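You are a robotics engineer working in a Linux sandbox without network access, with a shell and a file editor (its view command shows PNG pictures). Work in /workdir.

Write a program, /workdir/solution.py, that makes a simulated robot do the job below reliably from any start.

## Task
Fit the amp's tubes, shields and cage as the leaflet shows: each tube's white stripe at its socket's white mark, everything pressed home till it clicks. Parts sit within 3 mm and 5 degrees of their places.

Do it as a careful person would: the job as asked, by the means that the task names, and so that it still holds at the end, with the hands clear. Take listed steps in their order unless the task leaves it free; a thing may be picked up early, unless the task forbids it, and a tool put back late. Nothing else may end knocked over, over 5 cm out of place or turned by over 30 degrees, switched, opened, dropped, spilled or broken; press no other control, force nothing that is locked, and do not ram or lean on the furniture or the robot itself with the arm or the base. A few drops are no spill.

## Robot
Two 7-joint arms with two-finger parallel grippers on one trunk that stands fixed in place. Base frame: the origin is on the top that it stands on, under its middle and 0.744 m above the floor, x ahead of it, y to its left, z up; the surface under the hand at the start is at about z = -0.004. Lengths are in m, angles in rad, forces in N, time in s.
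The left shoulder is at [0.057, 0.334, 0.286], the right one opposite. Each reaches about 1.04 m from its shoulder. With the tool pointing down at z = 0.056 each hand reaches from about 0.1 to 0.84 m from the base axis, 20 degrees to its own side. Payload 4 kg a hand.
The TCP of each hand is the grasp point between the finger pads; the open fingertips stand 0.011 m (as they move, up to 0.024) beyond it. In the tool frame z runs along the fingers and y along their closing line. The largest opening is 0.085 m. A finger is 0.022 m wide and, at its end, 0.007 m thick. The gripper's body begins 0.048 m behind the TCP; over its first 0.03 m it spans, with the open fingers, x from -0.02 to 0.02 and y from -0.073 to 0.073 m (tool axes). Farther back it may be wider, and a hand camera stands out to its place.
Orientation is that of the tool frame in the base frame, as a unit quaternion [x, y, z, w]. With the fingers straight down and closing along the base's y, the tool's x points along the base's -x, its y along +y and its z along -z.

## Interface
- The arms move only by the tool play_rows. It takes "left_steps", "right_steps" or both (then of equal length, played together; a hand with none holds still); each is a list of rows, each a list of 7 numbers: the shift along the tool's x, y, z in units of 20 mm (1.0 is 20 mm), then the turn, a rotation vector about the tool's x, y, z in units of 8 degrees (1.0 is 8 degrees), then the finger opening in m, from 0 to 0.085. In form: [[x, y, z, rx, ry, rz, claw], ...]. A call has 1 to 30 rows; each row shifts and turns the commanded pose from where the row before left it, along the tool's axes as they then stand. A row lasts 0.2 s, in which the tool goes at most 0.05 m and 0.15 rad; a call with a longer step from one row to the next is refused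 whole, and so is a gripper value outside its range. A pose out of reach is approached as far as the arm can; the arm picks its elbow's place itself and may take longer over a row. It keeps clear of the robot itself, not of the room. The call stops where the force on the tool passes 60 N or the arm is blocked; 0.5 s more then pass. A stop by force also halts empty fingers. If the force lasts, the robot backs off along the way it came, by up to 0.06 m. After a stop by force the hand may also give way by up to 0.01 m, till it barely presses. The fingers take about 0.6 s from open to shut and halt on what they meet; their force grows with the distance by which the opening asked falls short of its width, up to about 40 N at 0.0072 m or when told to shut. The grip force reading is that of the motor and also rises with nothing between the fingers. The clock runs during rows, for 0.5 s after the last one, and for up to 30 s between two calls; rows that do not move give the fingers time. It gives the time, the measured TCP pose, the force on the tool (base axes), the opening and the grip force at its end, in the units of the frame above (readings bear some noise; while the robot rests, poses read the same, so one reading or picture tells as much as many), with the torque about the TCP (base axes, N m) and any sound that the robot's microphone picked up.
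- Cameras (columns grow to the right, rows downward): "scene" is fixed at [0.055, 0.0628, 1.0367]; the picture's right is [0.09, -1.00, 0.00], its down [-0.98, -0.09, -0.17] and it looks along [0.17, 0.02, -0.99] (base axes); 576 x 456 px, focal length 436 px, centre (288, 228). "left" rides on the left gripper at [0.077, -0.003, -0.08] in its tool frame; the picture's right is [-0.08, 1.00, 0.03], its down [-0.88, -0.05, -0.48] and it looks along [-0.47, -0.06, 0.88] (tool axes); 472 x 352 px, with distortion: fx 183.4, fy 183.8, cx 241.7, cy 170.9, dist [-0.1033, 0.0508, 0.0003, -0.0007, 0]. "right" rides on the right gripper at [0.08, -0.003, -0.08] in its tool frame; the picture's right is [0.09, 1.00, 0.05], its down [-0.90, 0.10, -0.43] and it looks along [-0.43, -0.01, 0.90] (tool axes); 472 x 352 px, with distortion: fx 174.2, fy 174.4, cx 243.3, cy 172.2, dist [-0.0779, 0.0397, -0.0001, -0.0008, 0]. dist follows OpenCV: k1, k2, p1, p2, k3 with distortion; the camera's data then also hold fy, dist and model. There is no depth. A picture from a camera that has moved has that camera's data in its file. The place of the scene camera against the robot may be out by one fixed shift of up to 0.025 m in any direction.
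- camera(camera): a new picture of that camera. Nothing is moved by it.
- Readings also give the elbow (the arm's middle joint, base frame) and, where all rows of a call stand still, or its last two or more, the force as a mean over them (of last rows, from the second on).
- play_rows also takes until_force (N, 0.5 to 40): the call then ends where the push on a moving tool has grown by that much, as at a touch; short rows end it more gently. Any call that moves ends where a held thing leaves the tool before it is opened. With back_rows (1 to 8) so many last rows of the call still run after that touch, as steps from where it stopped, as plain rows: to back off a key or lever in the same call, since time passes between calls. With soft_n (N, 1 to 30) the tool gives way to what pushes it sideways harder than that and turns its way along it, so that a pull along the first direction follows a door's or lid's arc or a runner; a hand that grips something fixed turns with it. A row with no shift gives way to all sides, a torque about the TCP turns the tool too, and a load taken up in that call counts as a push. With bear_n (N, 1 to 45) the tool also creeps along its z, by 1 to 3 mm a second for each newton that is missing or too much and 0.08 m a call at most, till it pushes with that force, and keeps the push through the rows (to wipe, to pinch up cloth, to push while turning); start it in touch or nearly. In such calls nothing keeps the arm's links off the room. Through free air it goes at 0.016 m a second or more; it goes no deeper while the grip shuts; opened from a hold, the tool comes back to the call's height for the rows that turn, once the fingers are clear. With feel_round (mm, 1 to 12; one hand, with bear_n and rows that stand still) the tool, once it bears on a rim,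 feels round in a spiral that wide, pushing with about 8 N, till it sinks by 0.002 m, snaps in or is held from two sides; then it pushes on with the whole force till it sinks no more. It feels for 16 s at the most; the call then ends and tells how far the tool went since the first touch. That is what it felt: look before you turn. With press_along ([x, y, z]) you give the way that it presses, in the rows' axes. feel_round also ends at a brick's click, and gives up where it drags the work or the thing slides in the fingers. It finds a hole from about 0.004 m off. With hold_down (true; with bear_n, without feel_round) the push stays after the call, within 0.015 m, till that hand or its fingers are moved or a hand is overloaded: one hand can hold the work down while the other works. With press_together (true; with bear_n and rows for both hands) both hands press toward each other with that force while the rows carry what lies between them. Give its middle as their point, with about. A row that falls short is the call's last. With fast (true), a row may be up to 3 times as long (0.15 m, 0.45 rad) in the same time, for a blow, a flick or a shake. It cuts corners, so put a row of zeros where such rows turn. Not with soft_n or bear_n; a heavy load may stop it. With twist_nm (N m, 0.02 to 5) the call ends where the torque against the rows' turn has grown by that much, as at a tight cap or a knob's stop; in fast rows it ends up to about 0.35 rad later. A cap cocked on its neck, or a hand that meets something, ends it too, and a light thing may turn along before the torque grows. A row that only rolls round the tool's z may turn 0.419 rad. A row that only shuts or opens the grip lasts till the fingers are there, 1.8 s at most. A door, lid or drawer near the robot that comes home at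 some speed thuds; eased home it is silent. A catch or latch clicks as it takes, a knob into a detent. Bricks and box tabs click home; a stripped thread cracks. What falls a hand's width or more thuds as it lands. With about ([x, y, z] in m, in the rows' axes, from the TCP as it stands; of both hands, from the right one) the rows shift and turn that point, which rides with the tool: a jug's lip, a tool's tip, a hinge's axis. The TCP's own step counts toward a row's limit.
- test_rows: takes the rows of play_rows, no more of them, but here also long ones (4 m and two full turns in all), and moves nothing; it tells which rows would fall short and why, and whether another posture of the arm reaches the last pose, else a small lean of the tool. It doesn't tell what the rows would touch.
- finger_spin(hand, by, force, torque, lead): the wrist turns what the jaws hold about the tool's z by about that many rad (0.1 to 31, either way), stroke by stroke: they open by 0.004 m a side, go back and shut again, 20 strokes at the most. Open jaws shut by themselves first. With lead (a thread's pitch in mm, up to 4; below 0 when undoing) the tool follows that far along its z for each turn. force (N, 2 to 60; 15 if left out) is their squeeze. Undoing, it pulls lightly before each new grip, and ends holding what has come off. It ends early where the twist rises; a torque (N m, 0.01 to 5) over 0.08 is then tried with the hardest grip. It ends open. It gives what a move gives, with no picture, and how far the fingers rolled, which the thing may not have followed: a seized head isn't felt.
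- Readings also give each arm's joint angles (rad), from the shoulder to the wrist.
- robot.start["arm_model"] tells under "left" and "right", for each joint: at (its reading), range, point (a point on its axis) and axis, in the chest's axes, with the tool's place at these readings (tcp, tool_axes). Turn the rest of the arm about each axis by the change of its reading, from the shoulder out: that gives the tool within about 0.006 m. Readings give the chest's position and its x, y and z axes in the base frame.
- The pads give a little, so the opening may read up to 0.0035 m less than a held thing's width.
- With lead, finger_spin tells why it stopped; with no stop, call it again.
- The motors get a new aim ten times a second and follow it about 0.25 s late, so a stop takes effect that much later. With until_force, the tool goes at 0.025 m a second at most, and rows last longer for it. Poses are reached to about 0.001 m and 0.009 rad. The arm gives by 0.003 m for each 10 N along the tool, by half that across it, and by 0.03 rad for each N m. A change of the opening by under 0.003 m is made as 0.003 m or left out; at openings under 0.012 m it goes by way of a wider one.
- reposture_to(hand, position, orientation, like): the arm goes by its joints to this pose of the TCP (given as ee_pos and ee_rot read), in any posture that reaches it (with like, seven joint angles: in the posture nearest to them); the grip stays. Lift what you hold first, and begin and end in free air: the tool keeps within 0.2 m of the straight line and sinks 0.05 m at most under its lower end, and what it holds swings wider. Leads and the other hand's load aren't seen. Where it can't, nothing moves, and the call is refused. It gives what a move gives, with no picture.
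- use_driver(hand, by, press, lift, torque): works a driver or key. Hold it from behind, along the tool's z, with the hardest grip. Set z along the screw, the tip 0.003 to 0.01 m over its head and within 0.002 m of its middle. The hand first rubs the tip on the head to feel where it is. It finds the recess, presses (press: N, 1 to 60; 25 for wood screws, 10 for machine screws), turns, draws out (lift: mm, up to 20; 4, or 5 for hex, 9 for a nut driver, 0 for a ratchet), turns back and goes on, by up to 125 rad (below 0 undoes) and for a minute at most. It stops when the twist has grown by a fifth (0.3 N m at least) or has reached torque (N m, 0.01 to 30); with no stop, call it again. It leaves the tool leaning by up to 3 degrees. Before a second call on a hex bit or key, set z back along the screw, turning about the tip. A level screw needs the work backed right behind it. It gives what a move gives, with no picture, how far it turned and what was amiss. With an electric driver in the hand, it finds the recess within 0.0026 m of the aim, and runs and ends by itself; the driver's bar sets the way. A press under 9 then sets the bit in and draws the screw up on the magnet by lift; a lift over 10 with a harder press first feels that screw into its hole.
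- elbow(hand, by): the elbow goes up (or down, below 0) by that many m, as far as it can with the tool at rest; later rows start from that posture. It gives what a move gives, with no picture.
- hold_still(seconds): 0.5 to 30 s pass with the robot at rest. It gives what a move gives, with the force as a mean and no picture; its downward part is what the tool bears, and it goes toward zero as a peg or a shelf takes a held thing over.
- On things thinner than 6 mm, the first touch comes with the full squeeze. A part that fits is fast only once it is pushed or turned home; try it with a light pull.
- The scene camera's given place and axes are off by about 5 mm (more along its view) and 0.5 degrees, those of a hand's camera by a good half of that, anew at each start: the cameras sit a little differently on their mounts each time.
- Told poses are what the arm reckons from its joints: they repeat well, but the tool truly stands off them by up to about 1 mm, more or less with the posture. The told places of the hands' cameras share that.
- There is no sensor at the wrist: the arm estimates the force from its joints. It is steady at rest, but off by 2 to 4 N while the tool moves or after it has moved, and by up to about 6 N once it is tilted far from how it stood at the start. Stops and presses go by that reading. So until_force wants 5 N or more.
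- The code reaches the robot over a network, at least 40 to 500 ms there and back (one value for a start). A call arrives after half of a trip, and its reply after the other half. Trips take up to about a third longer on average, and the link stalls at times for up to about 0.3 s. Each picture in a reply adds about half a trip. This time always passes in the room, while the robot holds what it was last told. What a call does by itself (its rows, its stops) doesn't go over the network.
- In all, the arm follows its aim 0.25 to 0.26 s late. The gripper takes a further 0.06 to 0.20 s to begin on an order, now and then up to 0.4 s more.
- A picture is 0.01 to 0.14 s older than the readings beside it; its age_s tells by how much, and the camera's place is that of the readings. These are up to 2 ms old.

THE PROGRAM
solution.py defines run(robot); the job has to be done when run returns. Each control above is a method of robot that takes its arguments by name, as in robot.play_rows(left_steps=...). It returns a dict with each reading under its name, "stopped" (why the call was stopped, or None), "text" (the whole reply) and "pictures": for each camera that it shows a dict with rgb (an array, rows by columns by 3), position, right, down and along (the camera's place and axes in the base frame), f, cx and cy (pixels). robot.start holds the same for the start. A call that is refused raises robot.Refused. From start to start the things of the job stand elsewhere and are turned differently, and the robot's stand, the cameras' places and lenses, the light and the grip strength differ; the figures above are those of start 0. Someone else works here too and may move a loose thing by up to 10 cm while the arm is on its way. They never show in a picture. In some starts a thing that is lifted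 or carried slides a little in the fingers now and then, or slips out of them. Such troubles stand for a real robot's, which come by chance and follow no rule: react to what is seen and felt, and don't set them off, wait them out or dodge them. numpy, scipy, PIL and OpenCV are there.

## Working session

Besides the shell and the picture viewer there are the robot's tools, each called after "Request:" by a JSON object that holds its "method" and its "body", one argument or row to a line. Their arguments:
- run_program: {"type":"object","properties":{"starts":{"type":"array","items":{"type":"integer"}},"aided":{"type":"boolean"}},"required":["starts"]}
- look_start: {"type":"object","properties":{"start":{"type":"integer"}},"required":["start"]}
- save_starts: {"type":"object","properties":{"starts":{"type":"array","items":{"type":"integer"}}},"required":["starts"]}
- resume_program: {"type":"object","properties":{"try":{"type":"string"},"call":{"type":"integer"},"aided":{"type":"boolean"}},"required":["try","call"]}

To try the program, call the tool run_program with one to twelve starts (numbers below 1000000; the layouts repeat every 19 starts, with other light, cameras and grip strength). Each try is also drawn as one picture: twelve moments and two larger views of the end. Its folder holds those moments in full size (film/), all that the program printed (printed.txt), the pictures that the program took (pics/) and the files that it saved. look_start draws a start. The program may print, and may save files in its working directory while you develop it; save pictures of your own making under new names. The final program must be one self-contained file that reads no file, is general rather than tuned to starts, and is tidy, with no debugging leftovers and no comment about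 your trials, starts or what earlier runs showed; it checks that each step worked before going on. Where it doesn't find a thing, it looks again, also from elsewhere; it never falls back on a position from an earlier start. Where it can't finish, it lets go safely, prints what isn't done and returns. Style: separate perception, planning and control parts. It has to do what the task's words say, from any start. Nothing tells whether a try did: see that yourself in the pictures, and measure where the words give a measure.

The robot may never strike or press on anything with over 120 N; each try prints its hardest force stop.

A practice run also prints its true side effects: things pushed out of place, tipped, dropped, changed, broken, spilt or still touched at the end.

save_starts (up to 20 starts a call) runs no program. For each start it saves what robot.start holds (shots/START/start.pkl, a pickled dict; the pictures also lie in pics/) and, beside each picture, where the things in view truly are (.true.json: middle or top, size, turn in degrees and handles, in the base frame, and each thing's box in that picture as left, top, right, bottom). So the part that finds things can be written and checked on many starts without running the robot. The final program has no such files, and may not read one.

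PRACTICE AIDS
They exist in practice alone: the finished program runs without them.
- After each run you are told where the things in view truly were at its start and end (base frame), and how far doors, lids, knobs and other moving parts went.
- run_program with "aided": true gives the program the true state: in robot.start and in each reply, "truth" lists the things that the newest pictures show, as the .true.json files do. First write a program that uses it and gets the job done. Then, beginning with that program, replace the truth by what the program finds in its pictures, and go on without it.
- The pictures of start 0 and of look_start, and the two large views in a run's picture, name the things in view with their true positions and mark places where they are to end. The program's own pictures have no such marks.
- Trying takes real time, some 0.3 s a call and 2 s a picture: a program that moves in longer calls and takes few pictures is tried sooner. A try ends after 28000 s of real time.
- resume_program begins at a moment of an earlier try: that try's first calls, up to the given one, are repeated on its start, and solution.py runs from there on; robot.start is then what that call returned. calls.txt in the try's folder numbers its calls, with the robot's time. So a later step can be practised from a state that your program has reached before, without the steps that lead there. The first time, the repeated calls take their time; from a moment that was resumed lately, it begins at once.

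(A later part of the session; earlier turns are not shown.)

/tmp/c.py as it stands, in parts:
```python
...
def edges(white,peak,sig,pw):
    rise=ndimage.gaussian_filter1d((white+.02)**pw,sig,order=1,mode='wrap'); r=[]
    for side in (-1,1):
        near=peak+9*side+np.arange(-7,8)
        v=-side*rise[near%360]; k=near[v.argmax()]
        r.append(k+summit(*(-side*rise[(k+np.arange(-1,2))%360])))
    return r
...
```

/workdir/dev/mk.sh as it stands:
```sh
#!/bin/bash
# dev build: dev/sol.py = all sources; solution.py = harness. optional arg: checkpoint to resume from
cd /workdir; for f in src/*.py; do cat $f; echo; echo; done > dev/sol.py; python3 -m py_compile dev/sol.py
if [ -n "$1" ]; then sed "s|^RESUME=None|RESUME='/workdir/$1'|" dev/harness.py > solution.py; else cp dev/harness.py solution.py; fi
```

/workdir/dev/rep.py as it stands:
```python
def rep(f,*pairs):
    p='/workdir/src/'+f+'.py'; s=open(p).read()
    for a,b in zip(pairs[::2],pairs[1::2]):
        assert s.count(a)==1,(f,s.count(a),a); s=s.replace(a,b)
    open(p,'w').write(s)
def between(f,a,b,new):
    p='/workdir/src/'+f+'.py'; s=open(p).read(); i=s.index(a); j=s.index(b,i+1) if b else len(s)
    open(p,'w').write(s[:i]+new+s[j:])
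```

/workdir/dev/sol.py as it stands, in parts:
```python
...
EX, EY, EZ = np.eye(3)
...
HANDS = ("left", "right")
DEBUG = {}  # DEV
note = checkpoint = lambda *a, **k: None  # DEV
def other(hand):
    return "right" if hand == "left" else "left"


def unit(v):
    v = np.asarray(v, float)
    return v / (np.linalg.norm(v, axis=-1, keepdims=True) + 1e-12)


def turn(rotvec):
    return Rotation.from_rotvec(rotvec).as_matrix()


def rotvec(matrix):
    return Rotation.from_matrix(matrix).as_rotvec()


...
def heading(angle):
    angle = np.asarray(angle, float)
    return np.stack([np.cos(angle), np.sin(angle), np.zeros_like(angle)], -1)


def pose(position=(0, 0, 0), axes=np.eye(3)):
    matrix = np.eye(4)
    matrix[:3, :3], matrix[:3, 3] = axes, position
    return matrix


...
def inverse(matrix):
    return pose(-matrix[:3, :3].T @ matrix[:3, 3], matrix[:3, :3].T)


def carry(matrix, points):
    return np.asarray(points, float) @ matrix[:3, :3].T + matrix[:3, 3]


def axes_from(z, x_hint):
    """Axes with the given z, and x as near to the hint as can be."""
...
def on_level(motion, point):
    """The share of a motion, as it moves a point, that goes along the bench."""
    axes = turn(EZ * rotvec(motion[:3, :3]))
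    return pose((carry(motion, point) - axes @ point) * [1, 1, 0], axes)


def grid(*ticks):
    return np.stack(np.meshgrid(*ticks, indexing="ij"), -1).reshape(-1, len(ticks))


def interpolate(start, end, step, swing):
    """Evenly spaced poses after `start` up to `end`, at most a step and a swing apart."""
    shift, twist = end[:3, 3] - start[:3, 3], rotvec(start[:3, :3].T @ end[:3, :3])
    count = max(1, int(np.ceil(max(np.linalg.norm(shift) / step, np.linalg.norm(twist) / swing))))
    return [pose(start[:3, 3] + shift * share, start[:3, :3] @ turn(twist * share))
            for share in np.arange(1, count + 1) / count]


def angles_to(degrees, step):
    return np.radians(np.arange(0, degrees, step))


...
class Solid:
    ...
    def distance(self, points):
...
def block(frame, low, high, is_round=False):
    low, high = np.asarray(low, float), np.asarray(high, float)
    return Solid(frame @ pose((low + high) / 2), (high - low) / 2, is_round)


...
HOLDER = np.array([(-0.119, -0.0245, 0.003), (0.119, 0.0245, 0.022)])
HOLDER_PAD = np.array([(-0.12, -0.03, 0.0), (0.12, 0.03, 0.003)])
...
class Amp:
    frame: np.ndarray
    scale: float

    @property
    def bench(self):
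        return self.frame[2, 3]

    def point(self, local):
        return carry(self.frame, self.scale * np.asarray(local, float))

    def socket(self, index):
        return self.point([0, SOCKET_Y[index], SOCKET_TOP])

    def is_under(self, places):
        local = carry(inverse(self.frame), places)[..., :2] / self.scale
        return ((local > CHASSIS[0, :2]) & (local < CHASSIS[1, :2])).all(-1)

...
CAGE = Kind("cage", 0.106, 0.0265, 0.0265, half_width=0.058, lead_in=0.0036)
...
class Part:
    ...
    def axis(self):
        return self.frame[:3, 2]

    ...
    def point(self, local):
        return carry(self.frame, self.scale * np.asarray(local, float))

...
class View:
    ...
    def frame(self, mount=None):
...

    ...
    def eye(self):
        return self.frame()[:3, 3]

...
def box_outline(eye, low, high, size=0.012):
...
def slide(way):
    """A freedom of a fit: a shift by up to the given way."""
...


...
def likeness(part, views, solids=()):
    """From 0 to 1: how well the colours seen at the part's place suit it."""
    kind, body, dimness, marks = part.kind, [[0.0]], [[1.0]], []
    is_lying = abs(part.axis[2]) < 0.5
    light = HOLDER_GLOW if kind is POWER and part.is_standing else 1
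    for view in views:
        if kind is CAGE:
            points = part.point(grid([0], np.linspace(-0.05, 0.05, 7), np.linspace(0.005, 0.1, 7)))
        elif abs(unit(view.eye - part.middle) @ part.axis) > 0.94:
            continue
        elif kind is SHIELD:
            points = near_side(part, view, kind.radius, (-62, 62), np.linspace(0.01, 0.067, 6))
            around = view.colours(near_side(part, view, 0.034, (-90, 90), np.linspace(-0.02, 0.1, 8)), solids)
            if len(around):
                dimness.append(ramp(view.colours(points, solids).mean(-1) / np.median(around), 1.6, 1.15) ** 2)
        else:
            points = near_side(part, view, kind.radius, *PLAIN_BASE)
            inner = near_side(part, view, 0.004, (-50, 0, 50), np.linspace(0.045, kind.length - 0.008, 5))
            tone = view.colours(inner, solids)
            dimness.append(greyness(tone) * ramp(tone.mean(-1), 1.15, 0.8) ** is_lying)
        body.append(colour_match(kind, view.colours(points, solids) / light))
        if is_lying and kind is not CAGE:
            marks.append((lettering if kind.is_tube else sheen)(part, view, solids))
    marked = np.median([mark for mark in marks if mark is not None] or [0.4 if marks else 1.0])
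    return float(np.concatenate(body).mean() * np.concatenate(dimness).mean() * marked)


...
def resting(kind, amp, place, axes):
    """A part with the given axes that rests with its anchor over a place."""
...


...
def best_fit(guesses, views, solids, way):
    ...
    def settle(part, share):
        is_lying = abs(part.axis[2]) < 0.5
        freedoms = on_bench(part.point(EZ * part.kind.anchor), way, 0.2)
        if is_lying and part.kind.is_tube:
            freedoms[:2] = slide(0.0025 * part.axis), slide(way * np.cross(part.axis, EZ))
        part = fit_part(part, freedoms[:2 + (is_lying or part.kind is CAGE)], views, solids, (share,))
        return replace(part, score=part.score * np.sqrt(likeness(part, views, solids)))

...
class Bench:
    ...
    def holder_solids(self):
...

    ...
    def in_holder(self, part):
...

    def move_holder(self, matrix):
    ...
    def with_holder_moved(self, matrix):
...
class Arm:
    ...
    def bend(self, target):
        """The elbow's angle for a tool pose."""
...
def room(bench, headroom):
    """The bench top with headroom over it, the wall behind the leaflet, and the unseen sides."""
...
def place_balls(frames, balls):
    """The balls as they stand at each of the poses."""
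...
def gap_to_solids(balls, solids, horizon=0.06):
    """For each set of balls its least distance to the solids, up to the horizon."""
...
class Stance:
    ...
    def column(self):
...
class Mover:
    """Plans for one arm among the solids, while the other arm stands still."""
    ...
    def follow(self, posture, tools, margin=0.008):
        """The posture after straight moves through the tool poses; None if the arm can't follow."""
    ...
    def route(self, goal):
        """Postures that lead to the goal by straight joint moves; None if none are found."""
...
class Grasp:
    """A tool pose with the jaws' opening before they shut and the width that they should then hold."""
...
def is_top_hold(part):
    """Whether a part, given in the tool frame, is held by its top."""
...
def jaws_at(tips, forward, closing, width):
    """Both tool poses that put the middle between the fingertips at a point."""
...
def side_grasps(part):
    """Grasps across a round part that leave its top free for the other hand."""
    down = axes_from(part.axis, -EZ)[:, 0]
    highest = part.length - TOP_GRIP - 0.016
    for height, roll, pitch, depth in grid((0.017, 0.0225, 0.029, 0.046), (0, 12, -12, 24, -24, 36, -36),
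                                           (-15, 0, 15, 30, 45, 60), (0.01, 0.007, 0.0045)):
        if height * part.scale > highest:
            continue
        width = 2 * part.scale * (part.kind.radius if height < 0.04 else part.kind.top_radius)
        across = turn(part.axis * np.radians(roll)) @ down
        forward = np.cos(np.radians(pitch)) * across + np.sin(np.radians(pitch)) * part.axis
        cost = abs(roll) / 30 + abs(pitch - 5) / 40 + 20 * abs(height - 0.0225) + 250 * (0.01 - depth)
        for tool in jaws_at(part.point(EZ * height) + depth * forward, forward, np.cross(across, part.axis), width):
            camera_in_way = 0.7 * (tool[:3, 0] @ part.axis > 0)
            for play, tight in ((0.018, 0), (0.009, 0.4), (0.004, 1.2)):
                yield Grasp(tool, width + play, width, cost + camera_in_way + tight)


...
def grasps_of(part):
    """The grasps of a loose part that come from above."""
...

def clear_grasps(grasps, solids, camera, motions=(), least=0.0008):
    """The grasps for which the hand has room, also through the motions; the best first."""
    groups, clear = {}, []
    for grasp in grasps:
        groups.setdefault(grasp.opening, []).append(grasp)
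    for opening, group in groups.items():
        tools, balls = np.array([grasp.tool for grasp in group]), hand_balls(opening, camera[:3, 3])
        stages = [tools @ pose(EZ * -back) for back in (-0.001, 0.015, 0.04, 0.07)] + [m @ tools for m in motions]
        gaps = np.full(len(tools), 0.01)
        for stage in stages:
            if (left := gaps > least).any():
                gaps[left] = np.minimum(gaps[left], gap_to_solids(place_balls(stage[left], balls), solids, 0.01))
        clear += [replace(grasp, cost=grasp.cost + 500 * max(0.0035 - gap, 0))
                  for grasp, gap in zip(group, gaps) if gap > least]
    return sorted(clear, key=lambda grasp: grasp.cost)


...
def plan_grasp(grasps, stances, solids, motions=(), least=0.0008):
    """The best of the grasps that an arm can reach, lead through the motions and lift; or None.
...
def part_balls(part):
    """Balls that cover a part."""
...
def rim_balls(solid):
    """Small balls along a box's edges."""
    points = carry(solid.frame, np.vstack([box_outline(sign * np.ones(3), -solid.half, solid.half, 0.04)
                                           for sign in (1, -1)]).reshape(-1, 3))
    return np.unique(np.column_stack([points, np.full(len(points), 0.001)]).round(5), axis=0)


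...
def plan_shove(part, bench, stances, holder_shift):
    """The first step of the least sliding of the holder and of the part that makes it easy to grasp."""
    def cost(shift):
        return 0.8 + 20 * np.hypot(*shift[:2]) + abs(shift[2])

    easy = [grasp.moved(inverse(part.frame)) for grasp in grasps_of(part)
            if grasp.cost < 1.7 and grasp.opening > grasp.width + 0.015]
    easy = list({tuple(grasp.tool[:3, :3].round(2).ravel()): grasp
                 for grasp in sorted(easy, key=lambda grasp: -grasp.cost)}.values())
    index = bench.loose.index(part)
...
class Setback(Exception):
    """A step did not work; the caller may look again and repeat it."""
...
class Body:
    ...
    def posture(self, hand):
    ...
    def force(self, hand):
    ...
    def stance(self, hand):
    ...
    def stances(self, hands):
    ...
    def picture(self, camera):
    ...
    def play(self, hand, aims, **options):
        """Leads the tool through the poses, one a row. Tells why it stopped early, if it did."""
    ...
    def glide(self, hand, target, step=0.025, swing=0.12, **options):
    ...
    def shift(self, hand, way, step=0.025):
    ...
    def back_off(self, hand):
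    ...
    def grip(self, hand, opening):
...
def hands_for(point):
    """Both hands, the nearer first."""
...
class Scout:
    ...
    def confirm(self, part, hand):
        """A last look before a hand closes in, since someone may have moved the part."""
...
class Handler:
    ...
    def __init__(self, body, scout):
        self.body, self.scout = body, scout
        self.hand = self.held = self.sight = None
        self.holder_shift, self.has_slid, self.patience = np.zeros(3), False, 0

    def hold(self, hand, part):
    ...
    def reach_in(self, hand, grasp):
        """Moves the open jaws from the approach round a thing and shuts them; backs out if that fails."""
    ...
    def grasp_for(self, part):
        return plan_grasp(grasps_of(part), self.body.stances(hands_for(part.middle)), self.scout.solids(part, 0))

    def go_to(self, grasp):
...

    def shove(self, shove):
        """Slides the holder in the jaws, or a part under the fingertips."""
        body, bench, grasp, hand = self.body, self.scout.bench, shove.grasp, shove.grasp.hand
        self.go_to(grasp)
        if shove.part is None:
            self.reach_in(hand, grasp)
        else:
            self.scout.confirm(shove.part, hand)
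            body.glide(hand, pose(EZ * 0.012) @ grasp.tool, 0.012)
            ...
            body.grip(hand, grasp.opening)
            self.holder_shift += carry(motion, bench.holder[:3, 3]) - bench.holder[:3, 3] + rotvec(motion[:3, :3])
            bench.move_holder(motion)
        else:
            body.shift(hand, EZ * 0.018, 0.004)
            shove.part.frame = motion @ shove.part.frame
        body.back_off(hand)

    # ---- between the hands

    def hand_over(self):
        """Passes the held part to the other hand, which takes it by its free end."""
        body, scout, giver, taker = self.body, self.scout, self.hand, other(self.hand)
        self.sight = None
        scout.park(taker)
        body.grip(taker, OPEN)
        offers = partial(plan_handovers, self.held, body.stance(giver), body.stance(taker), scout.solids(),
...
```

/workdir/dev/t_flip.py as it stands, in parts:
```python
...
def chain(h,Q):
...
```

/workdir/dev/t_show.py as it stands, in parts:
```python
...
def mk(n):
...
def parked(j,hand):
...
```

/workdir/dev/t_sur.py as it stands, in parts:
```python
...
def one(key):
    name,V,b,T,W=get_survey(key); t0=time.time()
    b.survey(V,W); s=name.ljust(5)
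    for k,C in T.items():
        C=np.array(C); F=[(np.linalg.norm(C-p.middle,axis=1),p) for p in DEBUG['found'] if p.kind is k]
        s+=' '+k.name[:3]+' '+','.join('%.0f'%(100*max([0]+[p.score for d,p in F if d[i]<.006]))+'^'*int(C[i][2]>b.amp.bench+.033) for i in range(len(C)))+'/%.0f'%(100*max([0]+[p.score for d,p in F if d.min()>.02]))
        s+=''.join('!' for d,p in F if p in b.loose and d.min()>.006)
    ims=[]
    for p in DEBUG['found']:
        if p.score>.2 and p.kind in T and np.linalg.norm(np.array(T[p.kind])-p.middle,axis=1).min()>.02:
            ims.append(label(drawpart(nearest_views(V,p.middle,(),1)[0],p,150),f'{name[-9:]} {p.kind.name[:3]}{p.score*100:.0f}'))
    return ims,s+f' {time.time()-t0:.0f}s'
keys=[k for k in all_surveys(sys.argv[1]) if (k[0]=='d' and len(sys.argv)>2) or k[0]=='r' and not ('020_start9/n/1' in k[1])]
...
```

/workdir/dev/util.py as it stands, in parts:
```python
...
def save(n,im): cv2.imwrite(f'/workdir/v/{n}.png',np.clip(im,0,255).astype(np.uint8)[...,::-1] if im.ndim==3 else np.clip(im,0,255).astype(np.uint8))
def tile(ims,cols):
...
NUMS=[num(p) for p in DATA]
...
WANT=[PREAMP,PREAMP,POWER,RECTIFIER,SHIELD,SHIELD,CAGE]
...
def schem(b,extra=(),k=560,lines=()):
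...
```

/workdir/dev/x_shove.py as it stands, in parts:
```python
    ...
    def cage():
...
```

```bash
cd /workdir && cp src/q_shove.py /tmp/q_old.py && cat > src/q_shove.py <<'EOF'
# ======================================================================================
# Planning: making room to grasp a part
# ======================================================================================

HOLDER_LEEWAY = (0.038, np.radians(21))
STAGES = np.linspace(0, 1, 9)


@dataclass
class Shove:
    """A slide of a part, or else of the holder, over the bench.

    By one of the holds a hand is to "grip" the thing, to "press" on it or to "push" its side.
    """
    part: Part
    means: str
    holds: list
    motions: np.ndarray
    cost: float
    grasp: Grasp = None


def top_of(part):
    return part.middle + EZ * (np.abs(part.frame[2, :3]) @ part.solid().half)


def straddling_holds(part):
    """Fingertips that bear on a lying round part from above, one on each flank."""
    down = axes_from(part.axis, -EZ)[:, 0]
    for height, roll, pitch in grid((0.0225, 0.038, 0.05), (0, 0.2, -0.2, 0.4, -0.4), (0, 0.3, -0.3, 0.6, -0.6)):
        across = turn(part.axis * roll) @ down
        tips = part.point(EZ * height) - across * (0.75 * part.radius + 0.011 * abs(np.sin(pitch)))
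        forward, opening = np.cos(pitch) * across + np.sin(pitch) * part.axis, 1.3 * part.radius
        for tool in jaws_at(tips, forward, np.cross(across, part.axis), opening):
            yield Grasp(tool, opening, opening, 3 * abs(roll) + 2 * abs(pitch) + 20 * abs(height - 0.038))


def pressing_holds(cage):
    """Spread fingertips that bear on the flat cage from above."""
    for angle, pitch in grid(angles_to(180, 30), (0, 0.35, -0.35)):
        tips, closing = top_of(cage) + EZ * 0.011 * abs(np.sin(pitch)), heading(angle)
        for tool in jaws_at(tips, turn(closing * pitch) @ -EZ, closing, 0.08):
            yield Grasp(tool, 0.08, 0.08, abs(pitch))


def pushing_holds(cage, ahead):
    """Spread fingers behind the flat cage."""
    closing, depth = np.cross(EZ, ahead), np.abs(ahead @ cage.frame[:3, :3]) @ cage.solid().half
    for pitch in (0, 0.3, 0.6):
        forward = np.sin(pitch) * ahead - np.cos(pitch) * EZ
        for tool in jaws_at(cage.middle - (depth + 0.018) * ahead, forward, closing, 0.07):
            yield Grasp(tool, 0.07, 0.07, abs(pitch - 0.2))


def gripping_holds(part):
    """Shallow grips on the upper end of a part that stands on end, or of the cage on its narrow side."""
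    width = 2 * part.radius
    for closing in [part.frame[:3, 0]] if part.kind is CAGE else heading(angles_to(180, 20)):
        for pitch, depth in grid((0, 0.35, -0.35, 0.7, -0.7, 1.0, -1.0), (0.012, 0.006)):
            forward = turn(closing * pitch) @ -EZ
            for tool in jaws_at(top_of(part) - depth * EZ + 0.008 * forward, forward, closing, width):
                yield Grasp(tool, width + 0.014, width, abs(pitch) + 50 * (0.012 - depth))


def holder_grasps(holder, scale):
    width = 2 * scale * HOLDER[1, 1]
    for along, pitch in grid(np.linspace(-0.1, 0.1, 11), (0, 0.3, -0.3, 0.55, -0.55)):
        for tool in jaws_at(scale * np.array([along, 0, 0.013]), turn(EY * pitch) @ -EZ, EY, width):
            yield Grasp(holder @ tool, width + 0.016, width, 6 * abs(along) + abs(pitch))


def straight_ways(lengths, degrees, along):
    """Ways in stages (x, y, angle) to all sides, each with a steady turn."""
    ways = grid(lengths, np.arctan2(along[1], along[0]) + angles_to(360, 22.5), np.radians(degrees))
    ends = np.unique((ways[:, :1] * heading(ways[:, 1]) + ways[:, 2:] * EZ).round(6), axis=0)
    return ends[ends.any(1), None] * STAGES[:, None]


def curved_ways(ahead):
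    """Ways in stages that start out in one direction and turn as they bend."""
    lengths, bends = grid(np.arange(0.02, 0.2, 0.02), (1e-4, 3.5, -3.5, 7, -7)).T[..., None, None]
    angles = lengths * bends * STAGES[:, None]
    return (np.sin(angles) * ahead + (1 - np.cos(angles)) * np.cross(EZ, ahead)) / bends + angles * EZ


def free_slides(balls, centre, ways, solids):
    """Those of the ways about a centre that run the balls into nothing: the motions of each, and its cost."""
    if not len(ways):
        return []
    motions = np.tile(np.eye(4), ways.shape[:2] + (1, 1))
    motions[..., :3, :3] = turn(ways.reshape(-1, 3) * EZ).reshape(ways.shape + (3,))
    motions[..., :3, 3] = ways * [1, 1, 0] + centre - motions[..., :3, :3] @ centre
    placed = place_balls(motions, balls)
    free = np.ones(len(ways), bool)
    for solid in solids:
        gaps = gap_to_solids(placed, [solid], 0.01).reshape(ways.shape[:2])
        free &= gaps.min(1) >= min(gaps[0, 0] - 0.0005, 0.006)
    ends = ways[free, -1]
    return zip(motions[free, 1:], 0.8 + 20 * np.hypot(*ends.T[:2]) + np.abs(ends[:, 2]))


def rim_balls(solid):
    """Small balls along a box's edges."""
    points = carry(solid.frame, np.vstack([box_outline(sign * np.ones(3), -solid.half, solid.half, 0.04)
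                                           for sign in (1, -1)]).reshape(-1, 3))
    return np.unique(np.column_stack([points, np.full(len(points), 0.001)]).round(5), axis=0)


def part_shoves(part, solids):
    """The shoves that a part has room for. Fingertips may skid on the flat cage, so that is rather pushed."""
    degrees = range(-120, 121, 30) if part.kind is CAGE else range(-60, 61, 30) if part.is_lying else [0]
    ways = straight_ways((0, 0.015, 0.03, 0.05, 0.08, 0.12, 0.17), degrees, part.frame[:3, 2 * part.is_lying])
    if part.kind is CAGE and abs(part.frame[2, 0]) > 0.7:
        sides = heading(np.arctan2(part.axis[1], part.axis[0]) + angles_to(360, 90))
        options = [("push", list(pushing_holds(part, ahead)), curved_ways(ahead), 0.8) for ahead in sides]
        options += [("press", list(pressing_holds(part)), ways, 3.5)]
    elif part.kind is not CAGE and part.is_lying:
        options = [("press", list(straddling_holds(part)), ways, 0.8)]
    else:
        options = [("grip", list(gripping_holds(part)), ways, 0.8)]
    balls = rim_balls(part.solid()) if part.kind is CAGE else part_balls(part) - [0, 0, 0, 0.002]
    for means, holds, ways, trouble in options:
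        x, y, _ = (part.middle + ways[:, -1]).T
        in_reach = (x > min(0.12, part.middle[0] - 0.001)) & (np.abs(y) < max(0.42, abs(part.middle[1]) + 0.001))
        for motions, cost in free_slides(balls, part.middle, ways[in_reach], solids):
            yield Shove(part, means, holds, motions, cost + trouble)


def holder_shoves(bench, part, so_far):
    if bench.holder is None or bench.holder_solids()[0].distance(part.middle) > 0.1:
        return
    ways = straight_ways((0, 0.018, 0.036), range(-20, 21, 10), bench.holder[:3, 0])
    total = ways[:, -1] + so_far
    ways = ways[(np.hypot(*total.T[:2]) < HOLDER_LEEWAY[0]) & (np.abs(total[:, 2]) < HOLDER_LEEWAY[1])]
    rest = replace(bench, holder=None, loose=[part for part in bench.loose if not bench.in_holder(part)])
    outline = block(bench.holder, *bench.amp.scale * (HOLDER_PAD + [(0, 0, 0.008), (0, 0, 0.012)]))
    holds = list(holder_grasps(bench.holder, bench.amp.scale))
    for motions, cost in free_slides(rim_balls(outline), bench.holder[:3, 3], ways, room(rest, 0) + rest.solids()):
        yield Shove(None, "grip", holds, motions, cost)


def plan_shove(part, bench, stances, holder_shift):
    """The first step of the least sliding of the holder and of the part that makes it easy to grasp."""
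    def is_feasible(shove):
        if shove.part is None:
            others = room(bench, 0) + replace(bench, holder=None).solids()
            shove.grasp = plan_grasp(shove.holds, stances, others, shove.motions, 0.002)
        else:
            shove.grasp = plan_grasp(shove.holds, stances, solids, shove.motions)
        return shove.grasp is not None

    easy = [grasp.moved(inverse(part.frame)) for grasp in grasps_of(part)
            if grasp.cost < 1.7 and grasp.opening > grasp.width + 0.015]
    easy = list({tuple(grasp.tool[:3, :3].round(2).ravel()): grasp
                 for grasp in sorted(easy, key=lambda grasp: -grasp.cost)}.values())
    is_loose = part.is_lying or not (bench.in_holder(part) or bench.amp.is_under(part.middle))
    queue = [[]] + [[shove] for shove in holder_shoves(bench, part, holder_shift)]
    for _ in range(2500):
        if not queue:
            break
        shoves = queue.pop(np.argmin([sum(shove.cost for shove in shoves) for shoves in queue]))
        after = bench.with_holder_moved(shoves[0].motions[-1]) if shoves and shoves[0].part is None else bench
        moved = after.loose[bench.loose.index(part)]
        solids = room(after, 0) + after.solids(moved)
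        if shoves and shoves[-1].part is not None:
            moved = moved.moved(shoves[-1].motions[-1])
        elif is_loose:
            queue += [shoves + [shove] for shove in part_shoves(moved, solids)]
        if (shoves and plan_grasp([grasp.moved(moved.frame) for grasp in easy], stances, solids, least=0.0025)
                and all(map(is_feasible, shoves))):
            DEBUG["shoves"] = shoves, _  # DEV
            return shoves[0]
    return None
EOF
cat > /tmp/e2.py <<'EOF'
exec(open('/workdir/dev/rep.py').read())
rep('b_kit','''    @property
    def middle(self):''','''    @property
    def is_lying(self):
        return bool(abs(self.axis[2]) < 0.7)

    @property
    def middle(self):''')
rep('e_parts','''    is_lying = abs(part.axis[2]) < 0.5
    light =''','''    light =''','** is_lying)','** part.is_lying)','if is_lying and kind is not CAGE:','if part.is_lying and kind is not CAGE:',
'''        is_lying = abs(part.axis[2]) < 0.5
''','','if is_lying and part.kind.is_tube:','if part.is_lying and part.kind.is_tube:','2 + (is_lying or part.kind','2 + (part.is_lying or part.kind')
rep('p_grasp','''    for height, roll, pitch, depth in grid((0.017, 0.0225, 0.029, 0.046), (0, 12, -12, 24, -24, 36, -36),
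''','''    rolls = (0, 12, -12, 24, -24, 36, -36) if part.is_lying else range(-180, 180, 20)
    for height, roll, pitch, depth in grid((0.017, 0.0225, 0.029, 0.046), rolls,
''','cost = abs(roll) / 30 + abs(pitch - 5)','cost = part.is_lying * abs(roll) / 30 + abs(pitch - 5)')
between('t_hands','    def shove(self, shove):','    # ---- between the hands','''    def take_hold(self, shove):
        """Sets a hand to the thing that it is to slide."""
        body, grasp, hand = self.body, shove.grasp, shove.grasp.hand
        self.go_to(grasp)
        if shove.part is not None:
            self.scout.confirm(shove.part, hand)
        if shove.means == "grip":
            return self.reach_in(hand, grasp)
        if shove.means == "push":
            is_amiss = body.glide(hand, grasp.tool, 0.004, until_force=8)
        else:
            body.glide(hand, pose(EZ * 0.012) @ grasp.tool, 0.012)
            is_amiss = not body.glide(hand, pose(EZ * -0.012) @ grasp.tool, 0.002, until_force=6)
            body.shift(hand, EZ * -0.003)
        note("touch", amiss=is_amiss, height=body.tool(hand)[2, 3] - grasp.tool[2, 3], force=body.force(hand))  # DEV
        if is_amiss:
            body.back_off(hand)
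            raise Setback(f"the fingertips missed their place at the {shove.part.kind.name}")

    def shove(self, shove):
        """Slides the holder or a part. Fingertips that press on the cage stir it, so that it follows their turn."""
        body, bench, hand, part = self.body, self.scout.bench, shove.grasp.hand, shove.part
        self.take_hold(shove)
        start, aim = body.tool(hand), body.aims[hand]
        stations = [aim] + [motion @ aim for motion in shove.motions]
        path = [step for a, b in zip(stations, stations[1:]) for step in interpolate(a, b, 0.004, 0.025)]
        rise = 0.003 * (shove.means == "grip" and part is not None)
        stir = 0.005 * (shove.means == "press" and part.kind is CAGE)
        path = [pose(stir * heading(i) + rise * EZ) @ step for i, step in enumerate(path)] + path[-1:]
        stopped = (  # DEV
        body.play(hand, path, until_force=22)
        )  # DEV
        motion = on_level(body.tool(hand) @ inverse(start), start[:3, 3])
        note("shove", what=part and part.kind.name, means=shove.means, plan=(stations[-1] - aim)[:2, 3], turn=np.degrees(rotvec(shove.motions[-1][:3, :3])[2]), stopped=stopped, force=body.force(hand), went=body.tool(hand)[:3, 3] - start[:3, 3], views=[body.picture(hand)])  # DEV
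        if shove.means == "grip":
            body.grip(hand, shove.grasp.opening)
        elif shove.means == "push":
            body.shift(hand, 0.005 * unit(stations[-2][:3, 3] - stations[-1][:3, 3]))
        else:
            body.shift(hand, EZ * 0.018, 0.004)
        body.back_off(hand)
        if part is None:
            self.holder_shift += carry(motion, bench.holder[:3, 3]) - bench.holder[:3, 3] + rotvec(motion[:3, :3])
            bench.move_holder(motion)
        else:
            part.frame = motion @ part.frame

''')
EOF
python3 /tmp/e2.py; bash dev/mk.sh
cat > dev/t_pick.py <<'EOF'
exec(open('/workdir/dev/t_show.py').read().split('def one')[0])
def desc(sh,bench):
    c=sh.part.middle if sh.part else bench.holder[:3,3]; m=sh.motions[-1]; d=carry(m,c)-c+rotvec(m[:3,:3])
    return d,f"{sh.means if sh.part else 'H'}:{sh.grasp.hand[0]} {sh.grasp.cost:.1f} {d[0]*1e3:.0f},{d[1]*1e3:.0f},{np.degrees(d[2]):.0f}"
def one(n):
    j=mk(n); body=j.body; s=f'{n} '; hs=np.zeros(3); sc=j.scout; P={h:parked(j,h) for h in HANDS}
    st=lambda part:{h:P[h] for h in hands_for(part.middle)}
    for kind in WANT:
      for it in range(4):
        opts=[]
        for part in [p for p in sc.bench.loose if p.kind is kind]:
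            g=plan_grasp(grasps_of(part),st(part),sc.solids(part, 0))
            opts.append((g.cost if g else 99,part,g))
        if not opts: break
        c,part,g=min(opts,key=lambda o:o[0]); 
        if c>1.5 or it: s+=f' {kind.name[:3]} '+(f'{c:.1f}{g.hand[0]}' if g else f'NONE')
        if c>2.5:
            t=time.time(); sh=plan_shove(part,sc.bench,st(part),hs)
            if sh:
                d,txt=desc(sh,sc.bench); s+=f" [{txt} {time.time()-t:.0f}s]"
                if sh.part: part.frame=sh.motions[-1]@part.frame
                else: sc.bench=sc.bench.with_holder_moved(sh.motions[-1]); hs+=d
                continue
            s+=f' [FAIL {time.time()-t:.0f}s]'
        sc.bench.loose.remove(part)
        break
    return s
if __name__=='__main__':
  with Pool(2) as PP:
    for s in PP.imap(one,list(map(int,sys.argv[1:])) or NUMS): print(s,flush=True)
EOF
time python3 dev/t_pick.py
```

```text
0  pre 2.9l [H:l 0.4 -18,3,0 0s] pre 0.2l cag NONE [push:r 0.2 -6,19,-8 1s] cag 1.2l
1  shi 2.2l
2  cag 1.6r
3 
4  pre NONE [H:l 0.4 -17,-6,10 0s] pre 1.1r pow 3.4l [press:l 0.1 13,8,60 1s] pow 0.8l
5  rec 3.6l [H:l 0.3 3,18,0 1s] rec 0.3l cag NONE [push:r 0.3 -54,-26,0 1s] cag 0.6r
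6  pre 2.4l
7 
8  pre 1.6l
9  pre NONE [press:l 0.8 -27,-14,0 0s] pre 1.0r pre NONE [press:l 0.5 44,-23,0 0s] pre 0.7l rec 3.6l [press:l 0.1 -50,-2,0 0s] rec 0.9l
10  pre 1.8r pre NONE [press:l 1.3 33,37,0 2s] pre 0.4l rec NONE [H:l 0.6 0,0,20 0s] rec 1.6r shi 2.4l
11  pre NONE [H:l 1.0 -13,12,-20 1s] pre 0.4l rec NONE [press:l 1.3 -80,-1,0 3s] rec 0.9l
12  pre 1.5r pre NONE [H:r 1.0 -2,-18,0 1s] pre 0.7l shi 1.9l cag NONE [push:r 0.4 -58,-13,24 1s] cag 0.7r
13  pre 1.6l rec NONE [H:l 1.0 18,1,0 2s] rec 0.2l
14 
15  pre 2.2l pow 4.1l [H:r 1.5 0,0,20 0s] pow 0.3l
16  pre 2.4l cag NONE [push:r 0.3 -77,16,32 1s] cag 0.2r
17  pre 4.1l [press:l 0.2 22,45,0 1s] pre 0.4l pow 2.5l rec 3.4l [H:l 0.2 0,0,-20 0s] rec 0.6l shi 2.2l
18  pre NONE [H:l 0.9 0,0,20 9s] pre NONE [press:l 1.3 15,-0,-60 5s] pre 0.4l rec 1.8l
20  pow NONE [press:l 0.7 -11,28,0 2s] pow 0.2l shi 2.2l
22 
28  pre NONE [press:l 0.8 -26,-14,0 0s] pre 1.0r pre NONE [H:l 0.9 -35,8,0 0s] pre 0.3l pow 3.2l [press:l 0.1 9,12,0 0s] pow 0.2l rec 3.1l [H:l 0.4 10,15,-10 0s] rec 0.8l
real	0m40.760s
user	1m15.314s
sys	0m0.630s
```

```bash
cd /workdir && cat > dev/t_fall.py <<'EOF'
exec(open('/workdir/dev/t_pick.py').read().split('def one(n)')[0])
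def scene(seed):
    R=np.random.default_rng(seed); n=int(seed%19); j=mk(n); B=j.scout.bench; amp=B.amp
    k=int(R.choice([0,2,3,4,5,4,5,4,5,6,6])); 
    for kind,pl in STEPS[:k]:
        B.seated.append(Part(kind,amp.scale,pose(amp.point(pl),amp.frame[:3,:3])))
        c=[p for p in B.loose if p.kind is kind]
        if c: B.loose.remove(c[0])
    kind=STEPS[k][0]; c=[p for p in B.loose if p.kind is kind]
    if c: B.loose.remove(c[0])
    a=R.uniform(0,6.28); mode=R.choice(['lie']*3+(['up','down'] if not kind.is_tube else [])+(['side'] if kind is CAGE else []))
    axes={'lie':axes_from(heading(a),EZ),'up':turn(EZ*a),'down':turn(EZ*a)@turn(EX*np.pi),'side':axes_from(heading(a),np.cross(heading(a),EZ))}[mode]
    sol=B.solids()+[j.body.stance(h).column() for h in HANDS]
    def gap(p):
        balls=rim_balls(p.solid()) if kind is CAGE else part_balls(p)-[0,0,0,.001]
        g=gap_to_solids(balls[None],sol)[0]
        if kind is CAGE: g=min(g,gap_to_solids((part_balls(p)-[0,0,0,.012])[None],sol)[0])
        else: g=min(g,gap_to_solids(np.column_stack([carry(p.frame,np.vstack([heading(angles_to(360,30))*p.radius+EZ*z for z in (0.012*kind.is_tube,p.length)])),np.zeros(24)])[None],sol)[0])
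        return g
    while True:
        pl=np.array([R.uniform(.12,.4),R.uniform(-.3,.3),0]); p=resting(kind,amp,pl,axes)
        if gap(p)>0 and not amp.is_under(pl): break
    d=heading(R.uniform(0,6.28))
    for s in range(int(R.uniform(0,.12 if kind is CAGE else .4)/.001)):
        q=p.moved(pose(d*.001))
        if gap(q)<0 or q.middle[0]<-.06 or abs(q.middle[1])>.5 or q.middle[0]>.65: break
        p=q
    B.loose.append(p); return j,p,mode
def one(seed):
    j,part,mode=scene(seed); sc=j.scout; hs=np.zeros(3); P={h:parked(j,h) for h in HANDS}
    s=f'{seed} {part.kind.name[:3]} {mode} {part.middle[:2]}'; idx=len(sc.bench.loose)-1; t0=time.time()
    st=lambda part:{h:P[h] for h in hands_for(part.middle)}
    for it in range(4):
        part=sc.bench.loose[idx]
        g=plan_grasp(grasps_of(part),st(part),sc.solids(part, 0))
        s+=f' {g.cost:.1f}{g.hand[0]}' if g else ' none'
        if g and g.cost<2.5+.4*it: break
        sh=plan_shove(part,sc.bench,st(part),hs)
        if not sh: s+=' noshove'; break
        d,txt=desc(sh,sc.bench); s+=f" [{txt}]"
        if sh.part: part.frame=sh.motions[-1]@part.frame
        else: sc.bench=sc.bench.with_holder_moved(sh.motions[-1]); hs+=d
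    if not g: return s+f' FAIL {time.time()-t0:.0f}s'
    h=g.hand
    if Mover(replace(P[h],width=g.opening),P[other(h)],sc.solids()).route(g.posture) is None: s+=' NOROUTE FAIL'
    sc.bench.loose.remove(part)
    held=part.moved(inverse(g.tool)); q=Mover(P[h],P[other(h)],[]).follow(g.posture,[g.tool,pose(EZ*.07)@g.tool],-1)
    G=replace(P[h],posture=q,width=g.width,load=part_balls(held))
    if not is_top_hold(held):
        f=partial(plan_handovers,held,G,P[other(h)],sc.solids(),sc.bench.amp.bench)
        if next(chain(f((.07,-.07)),f((0,))),None) is None: s+=' NOMEET FAIL'
    return s+f' {time.time()-t0:.0f}s'
if __name__=='__main__':
  a=list(map(int,sys.argv[1:]))
  with Pool(2) as PP:
    for s in PP.imap(one,range(*a) if len(a)==2 else a): print(s,flush=True)
EOF
timeout 560 python3 dev/t_fall.py 0 400 > /tmp/fall.txt; wc -l /tmp/fall.txt; grep -c '\[.*:' /tmp/fall.txt; grep FAIL /tmp/fall.txt; grep noshove /tmp/fall.txt | grep -v FAIL
```

```text
400 /tmp/fall.txt
90
34 pre lie [-0.06  0.11] 1.8l NOROUTE FAIL 7s
52 cag up [ 0.16 -0.33] none noshove FAIL 31s
90 shi lie [-0.06  0.19] 1.2r NOROUTE FAIL 12s
136 cag lie [ 0.18 -0.12] 1.6l NOROUTE FAIL NOMEET FAIL 102s
152 shi lie [0.07 0.01] none noshove FAIL 3s
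199 shi up [-0.06 -0.28] 1.0l NOROUTE FAIL 4s
234 shi down [-0.06 -0.12] 0.9r NOROUTE FAIL 91s
263 cag lie [0.13 0.07] none [push:r 1.1 41,-44,0] 0.3l NOROUTE FAIL 5s
307 cag up [ 0.13 -0.26] none noshove FAIL 3s
342 shi lie [-0.06 -0.21] 1.2l NOROUTE FAIL 5s
383 rec lie [ 0.08 -0.  ] none noshove FAIL 3s
```

```bash
cd /workdir && cat src/m_arm.py && cat > /tmp/t.py <<'EOF'
exec(open('/workdir/dev/t_fall.py').read().split('def one(seed)')[0])
for seed in (34,90,136,199,342):
    j,part,mode=scene(seed); sc=j.scout; P={h:parked(j,h) for h in HANDS}
    g=plan_grasp(grasps_of(part),{h:P[h] for h in hands_for(part.middle)},sc.solids(part, 0)); h=g.hand
    m=Mover(replace(P[h],width=g.opening),P[other(h)],sc.solids())
    print(seed,h,P[h].posture,g.posture,g.tool[:3,2],m.gaps(g.posture[None])*100,[Mover(replace(P[h],width=g.opening,attempt=a),P[other(h)],sc.solids()).route(g.posture) is not None for a in range(1,4)])
    print(m.options(g.approach))
EOF
python3 /tmp/t.py
```

```text
# ======================================================================================
# Planning: the arms
# ======================================================================================

LEVER = 0.3


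def split_zyz(matrices):
    """Both ways to write each rotation as turns about z, y and z."""
    m = matrices
    first = np.stack([np.arctan2(m[:, 1, 2], m[:, 0, 2]), np.arccos(np.clip(m[:, 2, 2], -1, 1)),
                      np.arctan2(m[:, 2, 1], -m[:, 2, 0])], -1)
    return first, wrap(first * [1, -1, 1] + [np.pi, 0, np.pi])


class Arm:
    """Kinematics of one arm in the base frame. Postures are rows of seven joint angles.

    The wrist is kept bent to one side, so that no move leads through its straight, singular posture.
    """

    def __init__(self, model, chest):
        self.at = np.array(model["at"])
        self.low, self.high = np.array(model["range"]).T
        self.low[5] = 0.2
        self.points = carry(chest, model["point"])
        self.axes = unit(np.array(model["axis"]) @ chest[:3, :3].T)
        tool_axes = Rotation.from_matrix(np.array(model["tool_axes"]).T).as_matrix()
        self.tool = chest @ pose(model["tcp"], tool_axes)
        self.skew = np.array([np.cross(np.eye(3), axis) for axis in self.axes])
        points, axes, tool = (x[0] for x in self.forward(np.zeros(7)))
        self.signs = np.sign(axes[np.arange(7), [2, 1, 2, 1, 2, 1, 2]])
        self.shoulder = np.append(points[0, :2], points[1, 2])
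        self.upper, self.fore = points[3, 2] - points[1, 2], points[5, 2] - points[3, 2]
        self.hand = tool[2, 3] - points[5, 2]
        self.upright = tool[:3, :3]

    def forward(self, postures):
        """Joint points, joint axes and tool poses."""
        change = np.atleast_2d(postures) - self.at
        count = len(change)
        sines, versines = np.sin(change)[..., None, None], 1 - np.cos(change)[..., None, None]
        rotation, shift = np.tile(np.eye(3), (count, 1, 1)), np.zeros((count, 3))
        points, axes = np.empty((2, count, 7, 3))
        for i, skew in enumerate(self.skew):
            points[:, i] = rotation @ self.points[i] + shift
            axes[:, i] = rotation @ self.axes[i]
            rotation = rotation @ (np.eye(3) + sines[:, i] * skew + versines[:, i] * (skew @ skew))
            shift = points[:, i] - rotation @ self.points[i]
        tools = np.tile(np.eye(4), (count, 1, 1))
        tools[:, :3, :3] = rotation @ self.tool[:3, :3]
        tools[:, :3, 3] = rotation @ self.tool[:3, 3] + shift
        return points, axes, tools

    def slack(self, postures):
        """Distance to the nearest joint limit."""
        return np.minimum(postures - self.low, self.high - postures).min(-1)

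    @staticmethod
    def _jacobians(points, axes, tools):
        return np.concatenate([np.cross(axes, tools[:, None, :3, 3] - points), LEVER * axes], -1)

    def leverage(self, postures):
        """The tool's travel per radian in its weakest direction; zero in a singular posture."""
        return np.linalg.svd(self._jacobians(*self.forward(postures)), compute_uv=False)[:, -1]

    def settle(self, postures, targets, rounds=4):
        """Least change of the postures that puts the tool at the targets, and whether it does."""
        postures = np.array(np.atleast_2d(postures), float)
        for _ in range(rounds):
            points, axes, tools = self.forward(postures)
            error = np.hstack([targets[..., :3, 3] - tools[:, :3, 3],
                               LEVER * rotvec(targets[..., :3, :3] @ tools[:, :3, :3].transpose(0, 2, 1))])
            jacobian = self._jacobians(points, axes, tools)
            normal = jacobian.transpose(0, 2, 1) @ jacobian + 1e-5 * np.eye(6)
            postures += np.clip((jacobian @ np.linalg.solve(normal, error[..., None]))[..., 0], -0.4, 0.4)
        return postures, np.linalg.norm(error, axis=1) < 0.002

    def bend(self, target):
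        """The elbow's angle for a tool pose."""
        span = np.linalg.norm(target[:3, 3] - self.hand * target[:3, 2] - self.shoulder)
        return np.arccos(np.clip((span ** 2 - self.upper ** 2 - self.fore ** 2) / (2 * self.upper * self.fore), -1, 1))

    def has_room_for(self, target):
        return 0.45 < self.bend(target) < self.high[3] - 0.05

    def postures(self, target, slack=0.08):
        """Postures that reach a tool pose, with the elbow at places all round its circle."""
        line = target[:3, 3] - self.hand * target[:3, 2] - self.shoulder
        span, bend = np.linalg.norm(line), self.bend(target)
        if not self.has_room_for(target):
            return np.empty((0, 7))
        along = (self.upper ** 2 - self.fore ** 2 + span ** 2) / (2 * span)
        outward = heading(np.radians(np.arange(-126, 127, 14))) @ axes_from(line, EZ).T
        upper = unit(along * unit(line) + np.sqrt(self.upper ** 2 - along ** 2) * outward)
        hinge = unit(np.cross(upper, line))
        shoulder = np.stack([np.cross(hinge, upper), hinge, upper], -1)
        wrist = (shoulder @ turn(EY * bend)).transpose(0, 2, 1) @ target[:3, :3] @ self.upright.T
        elbow = np.full((len(upper), 1), bend)
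        found = np.vstack([np.hstack([a, elbow, b]) for a in split_zyz(shoulder) for b in split_zyz(wrist)])
        found *= self.signs
        found = found[self.slack(found) > slack - 0.05]
        if not len(found):
            return found
        found, reached = self.settle(found, target, 3)
        return found[reached & (self.slack(found) > slack)]
34 left [-1.35  0.48 -1.71  1.63  0.47  1.58  2.78] [ 0.55 -0.95 -1.76  2.38 -0.69  0.66  2.1 ] [ 0.35 -0.36 -0.87] [2.49] [True, True, True]
(array([[ 0.47, -0.78, -1.98,  2.38, -0.38,  0.52,  1.74],
       [ 0.55, -0.95, -1.76,  2.38, -0.69,  0.66,  2.1 ],
       [ 0.3 , -0.63, -2.26,  2.38,  0.07,  0.47,  1.24],
       [ 0.59, -1.13, -1.59,  2.38, -0.88,  0.84,  2.34],
       [ 0.59, -1.31, -1.43,  2.38, -0.98,  1.04,  2.51],
       [ 0.04, -0.53, -2.63,  2.39,  0.51,  0.52,  0.76],
       [ 0.56, -1.49, -1.27,  2.38, -1.05,  1.25,  2.64],
       [ 0.5 , -1.66, -1.11,  2.38, -1.08,  1.46,  2.75],
       [ 0.41, -1.82, -0.94,  2.38, -1.09,  1.68,  2.86],
       [-2.6 ,  0.77,  1.18,  2.43, -0.39,  0.52,  1.71],
       [-2.52,  0.94,  1.4 ,  2.43, -0.7 ,  0.65,  2.09],
       [-2.76,  0.62,  0.89,  2.42,  0.06,  0.47,  1.2 ],
       [-2.49,  1.12,  1.57,  2.43, -0.87,  0.83,  2.33],
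       [-2.5 ,  1.31,  1.74,  2.43, -0.97,  1.04,  2.5 ],
       [-0.68, -0.53,  2.69,  2.42,  1.  ,  0.83,  0.15],
       [-2.53,  1.48,  1.89,  2.43, -1.02,  1.25,  2.64],
       [ 2.52,  0.54, -0.48,  2.39,  0.95,  0.87,  0.13],
       [-2.59,  1.66,  2.05,  2.43, -1.04,  1.46,  2.75],
       [-2.67,  1.82,  2.23,  2.43, -1.04,  1.68,  2.86],
       [ 2.88,  0.49,  0.  ,  2.4 ,  0.77,  0.68,  0.36]]), array([3.03, 3.21, 3.25, 3.39, 3.63, 3.68, 3.86, 4.09, 4.3 , 5.  , 5.04, 5.08, 5.17, 5.43, 5.54, 5.74, 5.97, 6.19, 6.87, 7.  ]))
90 right [-1.28  0.62 -1.84  1.63  0.6   1.68  2.6 ] [ 1.21  1.22 -1.39  1.4   1.19  1.46 -1.41] [ 0.  0. -1.] [1.58] [False, False, True]
(array([[ 1.21,  1.22, -1.39,  1.4 ,  1.19,  1.46, -1.41],
       [ 1.21,  1.35, -1.59,  1.4 ,  1.36,  1.63, -1.47],
       [ 1.23,  1.48, -1.79,  1.4 ,  1.52,  1.8 , -1.5 ],
       [-1.99, -1.21,  1.75,  1.45,  1.19,  1.45, -1.41],
       [-1.99, -1.35,  1.54,  1.45,  1.35,  1.63, -1.47],
       [-1.97, -1.48,  1.34,  1.45,  1.51,  1.81, -1.5 ]]), array([3.48, 3.59, 3.78, 5.06, 5.13, 5.24]))
136 left [-1.35  0.48 -1.71  1.62  0.47  1.59  2.78] [-0.7  -1.6  -1.7   1.12 -0.51  1.68 -1.78] [ 0.78  0.37 -0.5 ] [1.21] [False, False, False]
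(array([[-0.7 , -1.6 , -1.7 ,  1.12, -0.51,  1.68, -1.78],
       [-0.73, -1.49, -1.92,  1.12, -0.33,  1.61, -1.91],
       [-0.69, -1.71, -1.48,  1.12, -0.69,  1.77, -1.66],
       [-0.71, -1.81, -1.26,  1.12, -0.86,  1.87, -1.56],
       [ 2.47,  1.48,  1.22,  1.17, -0.34,  1.61, -1.92],
       [ 2.5 ,  1.59,  1.44,  1.17, -0.52,  1.68, -1.78],
       [ 2.51,  1.71,  1.66,  1.17, -0.69,  1.77, -1.66],
       [ 2.49,  1.82,  1.88,  1.17, -0.85,  1.88, -1.55]]), array([3.26, 3.33, 3.36, 3.87, 6.67, 6.68, 6.79, 7.31]))
199 left [-1.35  0.48 -1.71  1.63  0.47  1.58  2.78] [ 1.39  1.12 -1.11  0.99  0.95  1.48  1.96] [-0. -0. -1.] [1.68] [False, False, False]
(array([[ 1.44,  1.03, -0.86,  0.99,  0.73,  1.38,  2.05],
       [ 1.39,  1.12, -1.11,  0.99,  0.95,  1.48,  1.96],
       [-1.81, -1.11,  2.02,  1.04,  0.94,  1.46,  1.97],
       [-1.75, -1.02,  2.28,  1.04,  0.72,  1.36,  2.07]]), array([3.52, 3.55, 4.54, 4.91]))
342 left [-1.29  0.62 -1.84  1.63  0.6   1.68  2.6 ] [ 1.2   1.22 -1.38  1.38  1.19  1.46 -2.35] [ 0.  0. -1.] [2.31] [False, True, False]
(array([[ 1.2 ,  1.22, -1.38,  1.38,  1.19,  1.46, -2.35],
       [ 1.23,  1.09, -1.16,  1.38,  1.01,  1.31, -2.26],
       [ 1.19,  1.35, -1.59,  1.38,  1.36,  1.63, -2.41],
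       [ 1.21,  1.48, -1.79,  1.38,  1.52,  1.8 , -2.44],
       [-2.  , -1.21,  1.75,  1.44,  1.19,  1.45, -2.35],
       [-1.96, -1.08,  1.97,  1.44,  1.01,  1.29, -2.25],
       [-2.01, -1.35,  1.54,  1.44,  1.36,  1.62, -2.41],
       [-1.98, -1.49,  1.34,  1.44,  1.52,  1.81, -2.44]]), array([3.38, 3.41, 3.49, 3.67, 4.97, 4.98, 5.04, 5.14]))
```

```bash
cd /workdir && cat > /tmp/e3.py <<'EOF'
exec(open('/workdir/dev/rep.py').read())
rep('t_hands','''        return plan_grasp(grasps_of(part), self.body.stances(hands_for(part.middle)), self.scout.solids(part, 0))
''','''        return plan_grasp(shunning(grasps_of(part), self.tried), self.body.stances(hands_for(part.middle)),
                          self.scout.solids(part, 0))
''','''        self.go_to(grasp)
        scout.confirm(part, grasp.hand)
''','''        self.tried.append(grasp)
        self.go_to(grasp)
        scout.confirm(part, grasp.hand)
''','''        self.holder_shift, self.has_slid, self.patience = np.zeros(3), False, 0
''','''        self.has_slid, self.patience = False, 0
        self.holder_shift, self.tried = np.zeros(3), []
''')
rep('p_grasp','''def clear_grasps(''','''def shunning(grasps, tried):
    """The grasps, with a surcharge on those that are much like one already tried."""
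    return [replace(grasp, cost=grasp.cost + sum(np.linalg.norm((grasp.tool - old.tool) * [1, 1, 1, 15]) < 0.4
                                                 for old in tried)) for grasp in grasps]


def clear_grasps(''')
rep('q_shove','grid((0.0225, 0.038, 0.05), (0, 0.2, -0.2, 0.4, -0.4), (0, 0.3, -0.3, 0.6, -0.6))','grid((0.016, 0.026, 0.038, 0.05, 0.06), 0.2 * np.arange(-3, 4), 0.3 * np.arange(-3, 4))')
EOF
python3 /tmp/e3.py; bash dev/mk.sh; python3 dev/t_fall.py 152 383 52; timeout 500 python3 dev/t_fall.py 400 800 > /tmp/fall.txt; wc -l /tmp/fall.txt; grep -c '\[.*:' /tmp/fall.txt; grep FAIL /tmp/fall.txt; grep noshove /tmp/fall.txt | grep -v FAIL
```

```text
152 shi lie [0.07 0.01] none [press:r 3.6 50,3,0] 1.0l 2s
383 rec lie [ 0.08 -0.  ] none [press:l 5.1 11,10,-30] 1.5r 2s
52 cag up [ 0.16 -0.33] none noshove FAIL 32s
142 /tmp/fall.txt
34
427 cag up [ 0.12 -0.03] none noshove FAIL 5s
536 cag lie [ 0.17 -0.04] 1.4l NOROUTE FAIL 5s
```

```bash
cd /workdir && pkill -f t_fall; cat > /tmp/t.py <<'EOF'
exec(open('/workdir/dev/t_fall.py').read().split("if __name__")[0])
import cProfile,pstats,signal
j,p,m=scene(542); print(p.kind.name,m,p.middle,p.axis)
save('a',tile([schem(scene(s)[0].scout.bench) for s in (542,427)],2))
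def h(*a): raise KeyboardInterrupt
signal.signal(signal.SIGALRM,h); signal.alarm(60)
pr=cProfile.Profile(); pr.enable()
try: print(one(542))
except KeyboardInterrupt: pass
pr.disable(); pstats.Stats(pr).sort_stats('cumtime').print_stats(12)
EOF
python3 /tmp/t.py | cut -c1-150
```

```text
cage side [0.15 0.12 0.05] [ 0.79 -0.61  0.  ]
         1812278 function calls (1812267 primitive calls) in 60.003 seconds

   Ordered by: cumulative time
   List reduced from 351 to 12 due to restriction <12>

   ncalls  tottime  percall  cumtime  percall filename:lineno(function)
     7245    0.096    0.000  118.044    0.016 /workdir/src/q_shove.py:109(part_shoves)
        1    0.000    0.000   60.006   60.006 /workdir/src/q_shove.py:142(plan_shove)
     2235    9.026    0.004   58.371    0.026 /workdir/src/n_world.py:79(gap_to_solids)
       46    0.055    0.001   58.303    1.267 /workdir/src/q_shove.py:86(free_slides)
21874/21873   12.520    0.001   39.748    0.002 /workdir/src/a_head.py:120(distance)
    81473   35.872    0.000   35.872    0.000 {method 'reduce' of 'numpy.ufunc' objects}
    24108    0.018    0.000   23.265    0.001 {method 'max' of 'numpy.ndarray' objects}
    22411    0.015    0.000    7.624    0.000 {method 'sum' of 'numpy.ndarray' objects}
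     6828    0.011    0.000    4.996    0.001 {method 'min' of 'numpy.ndarray' objects}
```

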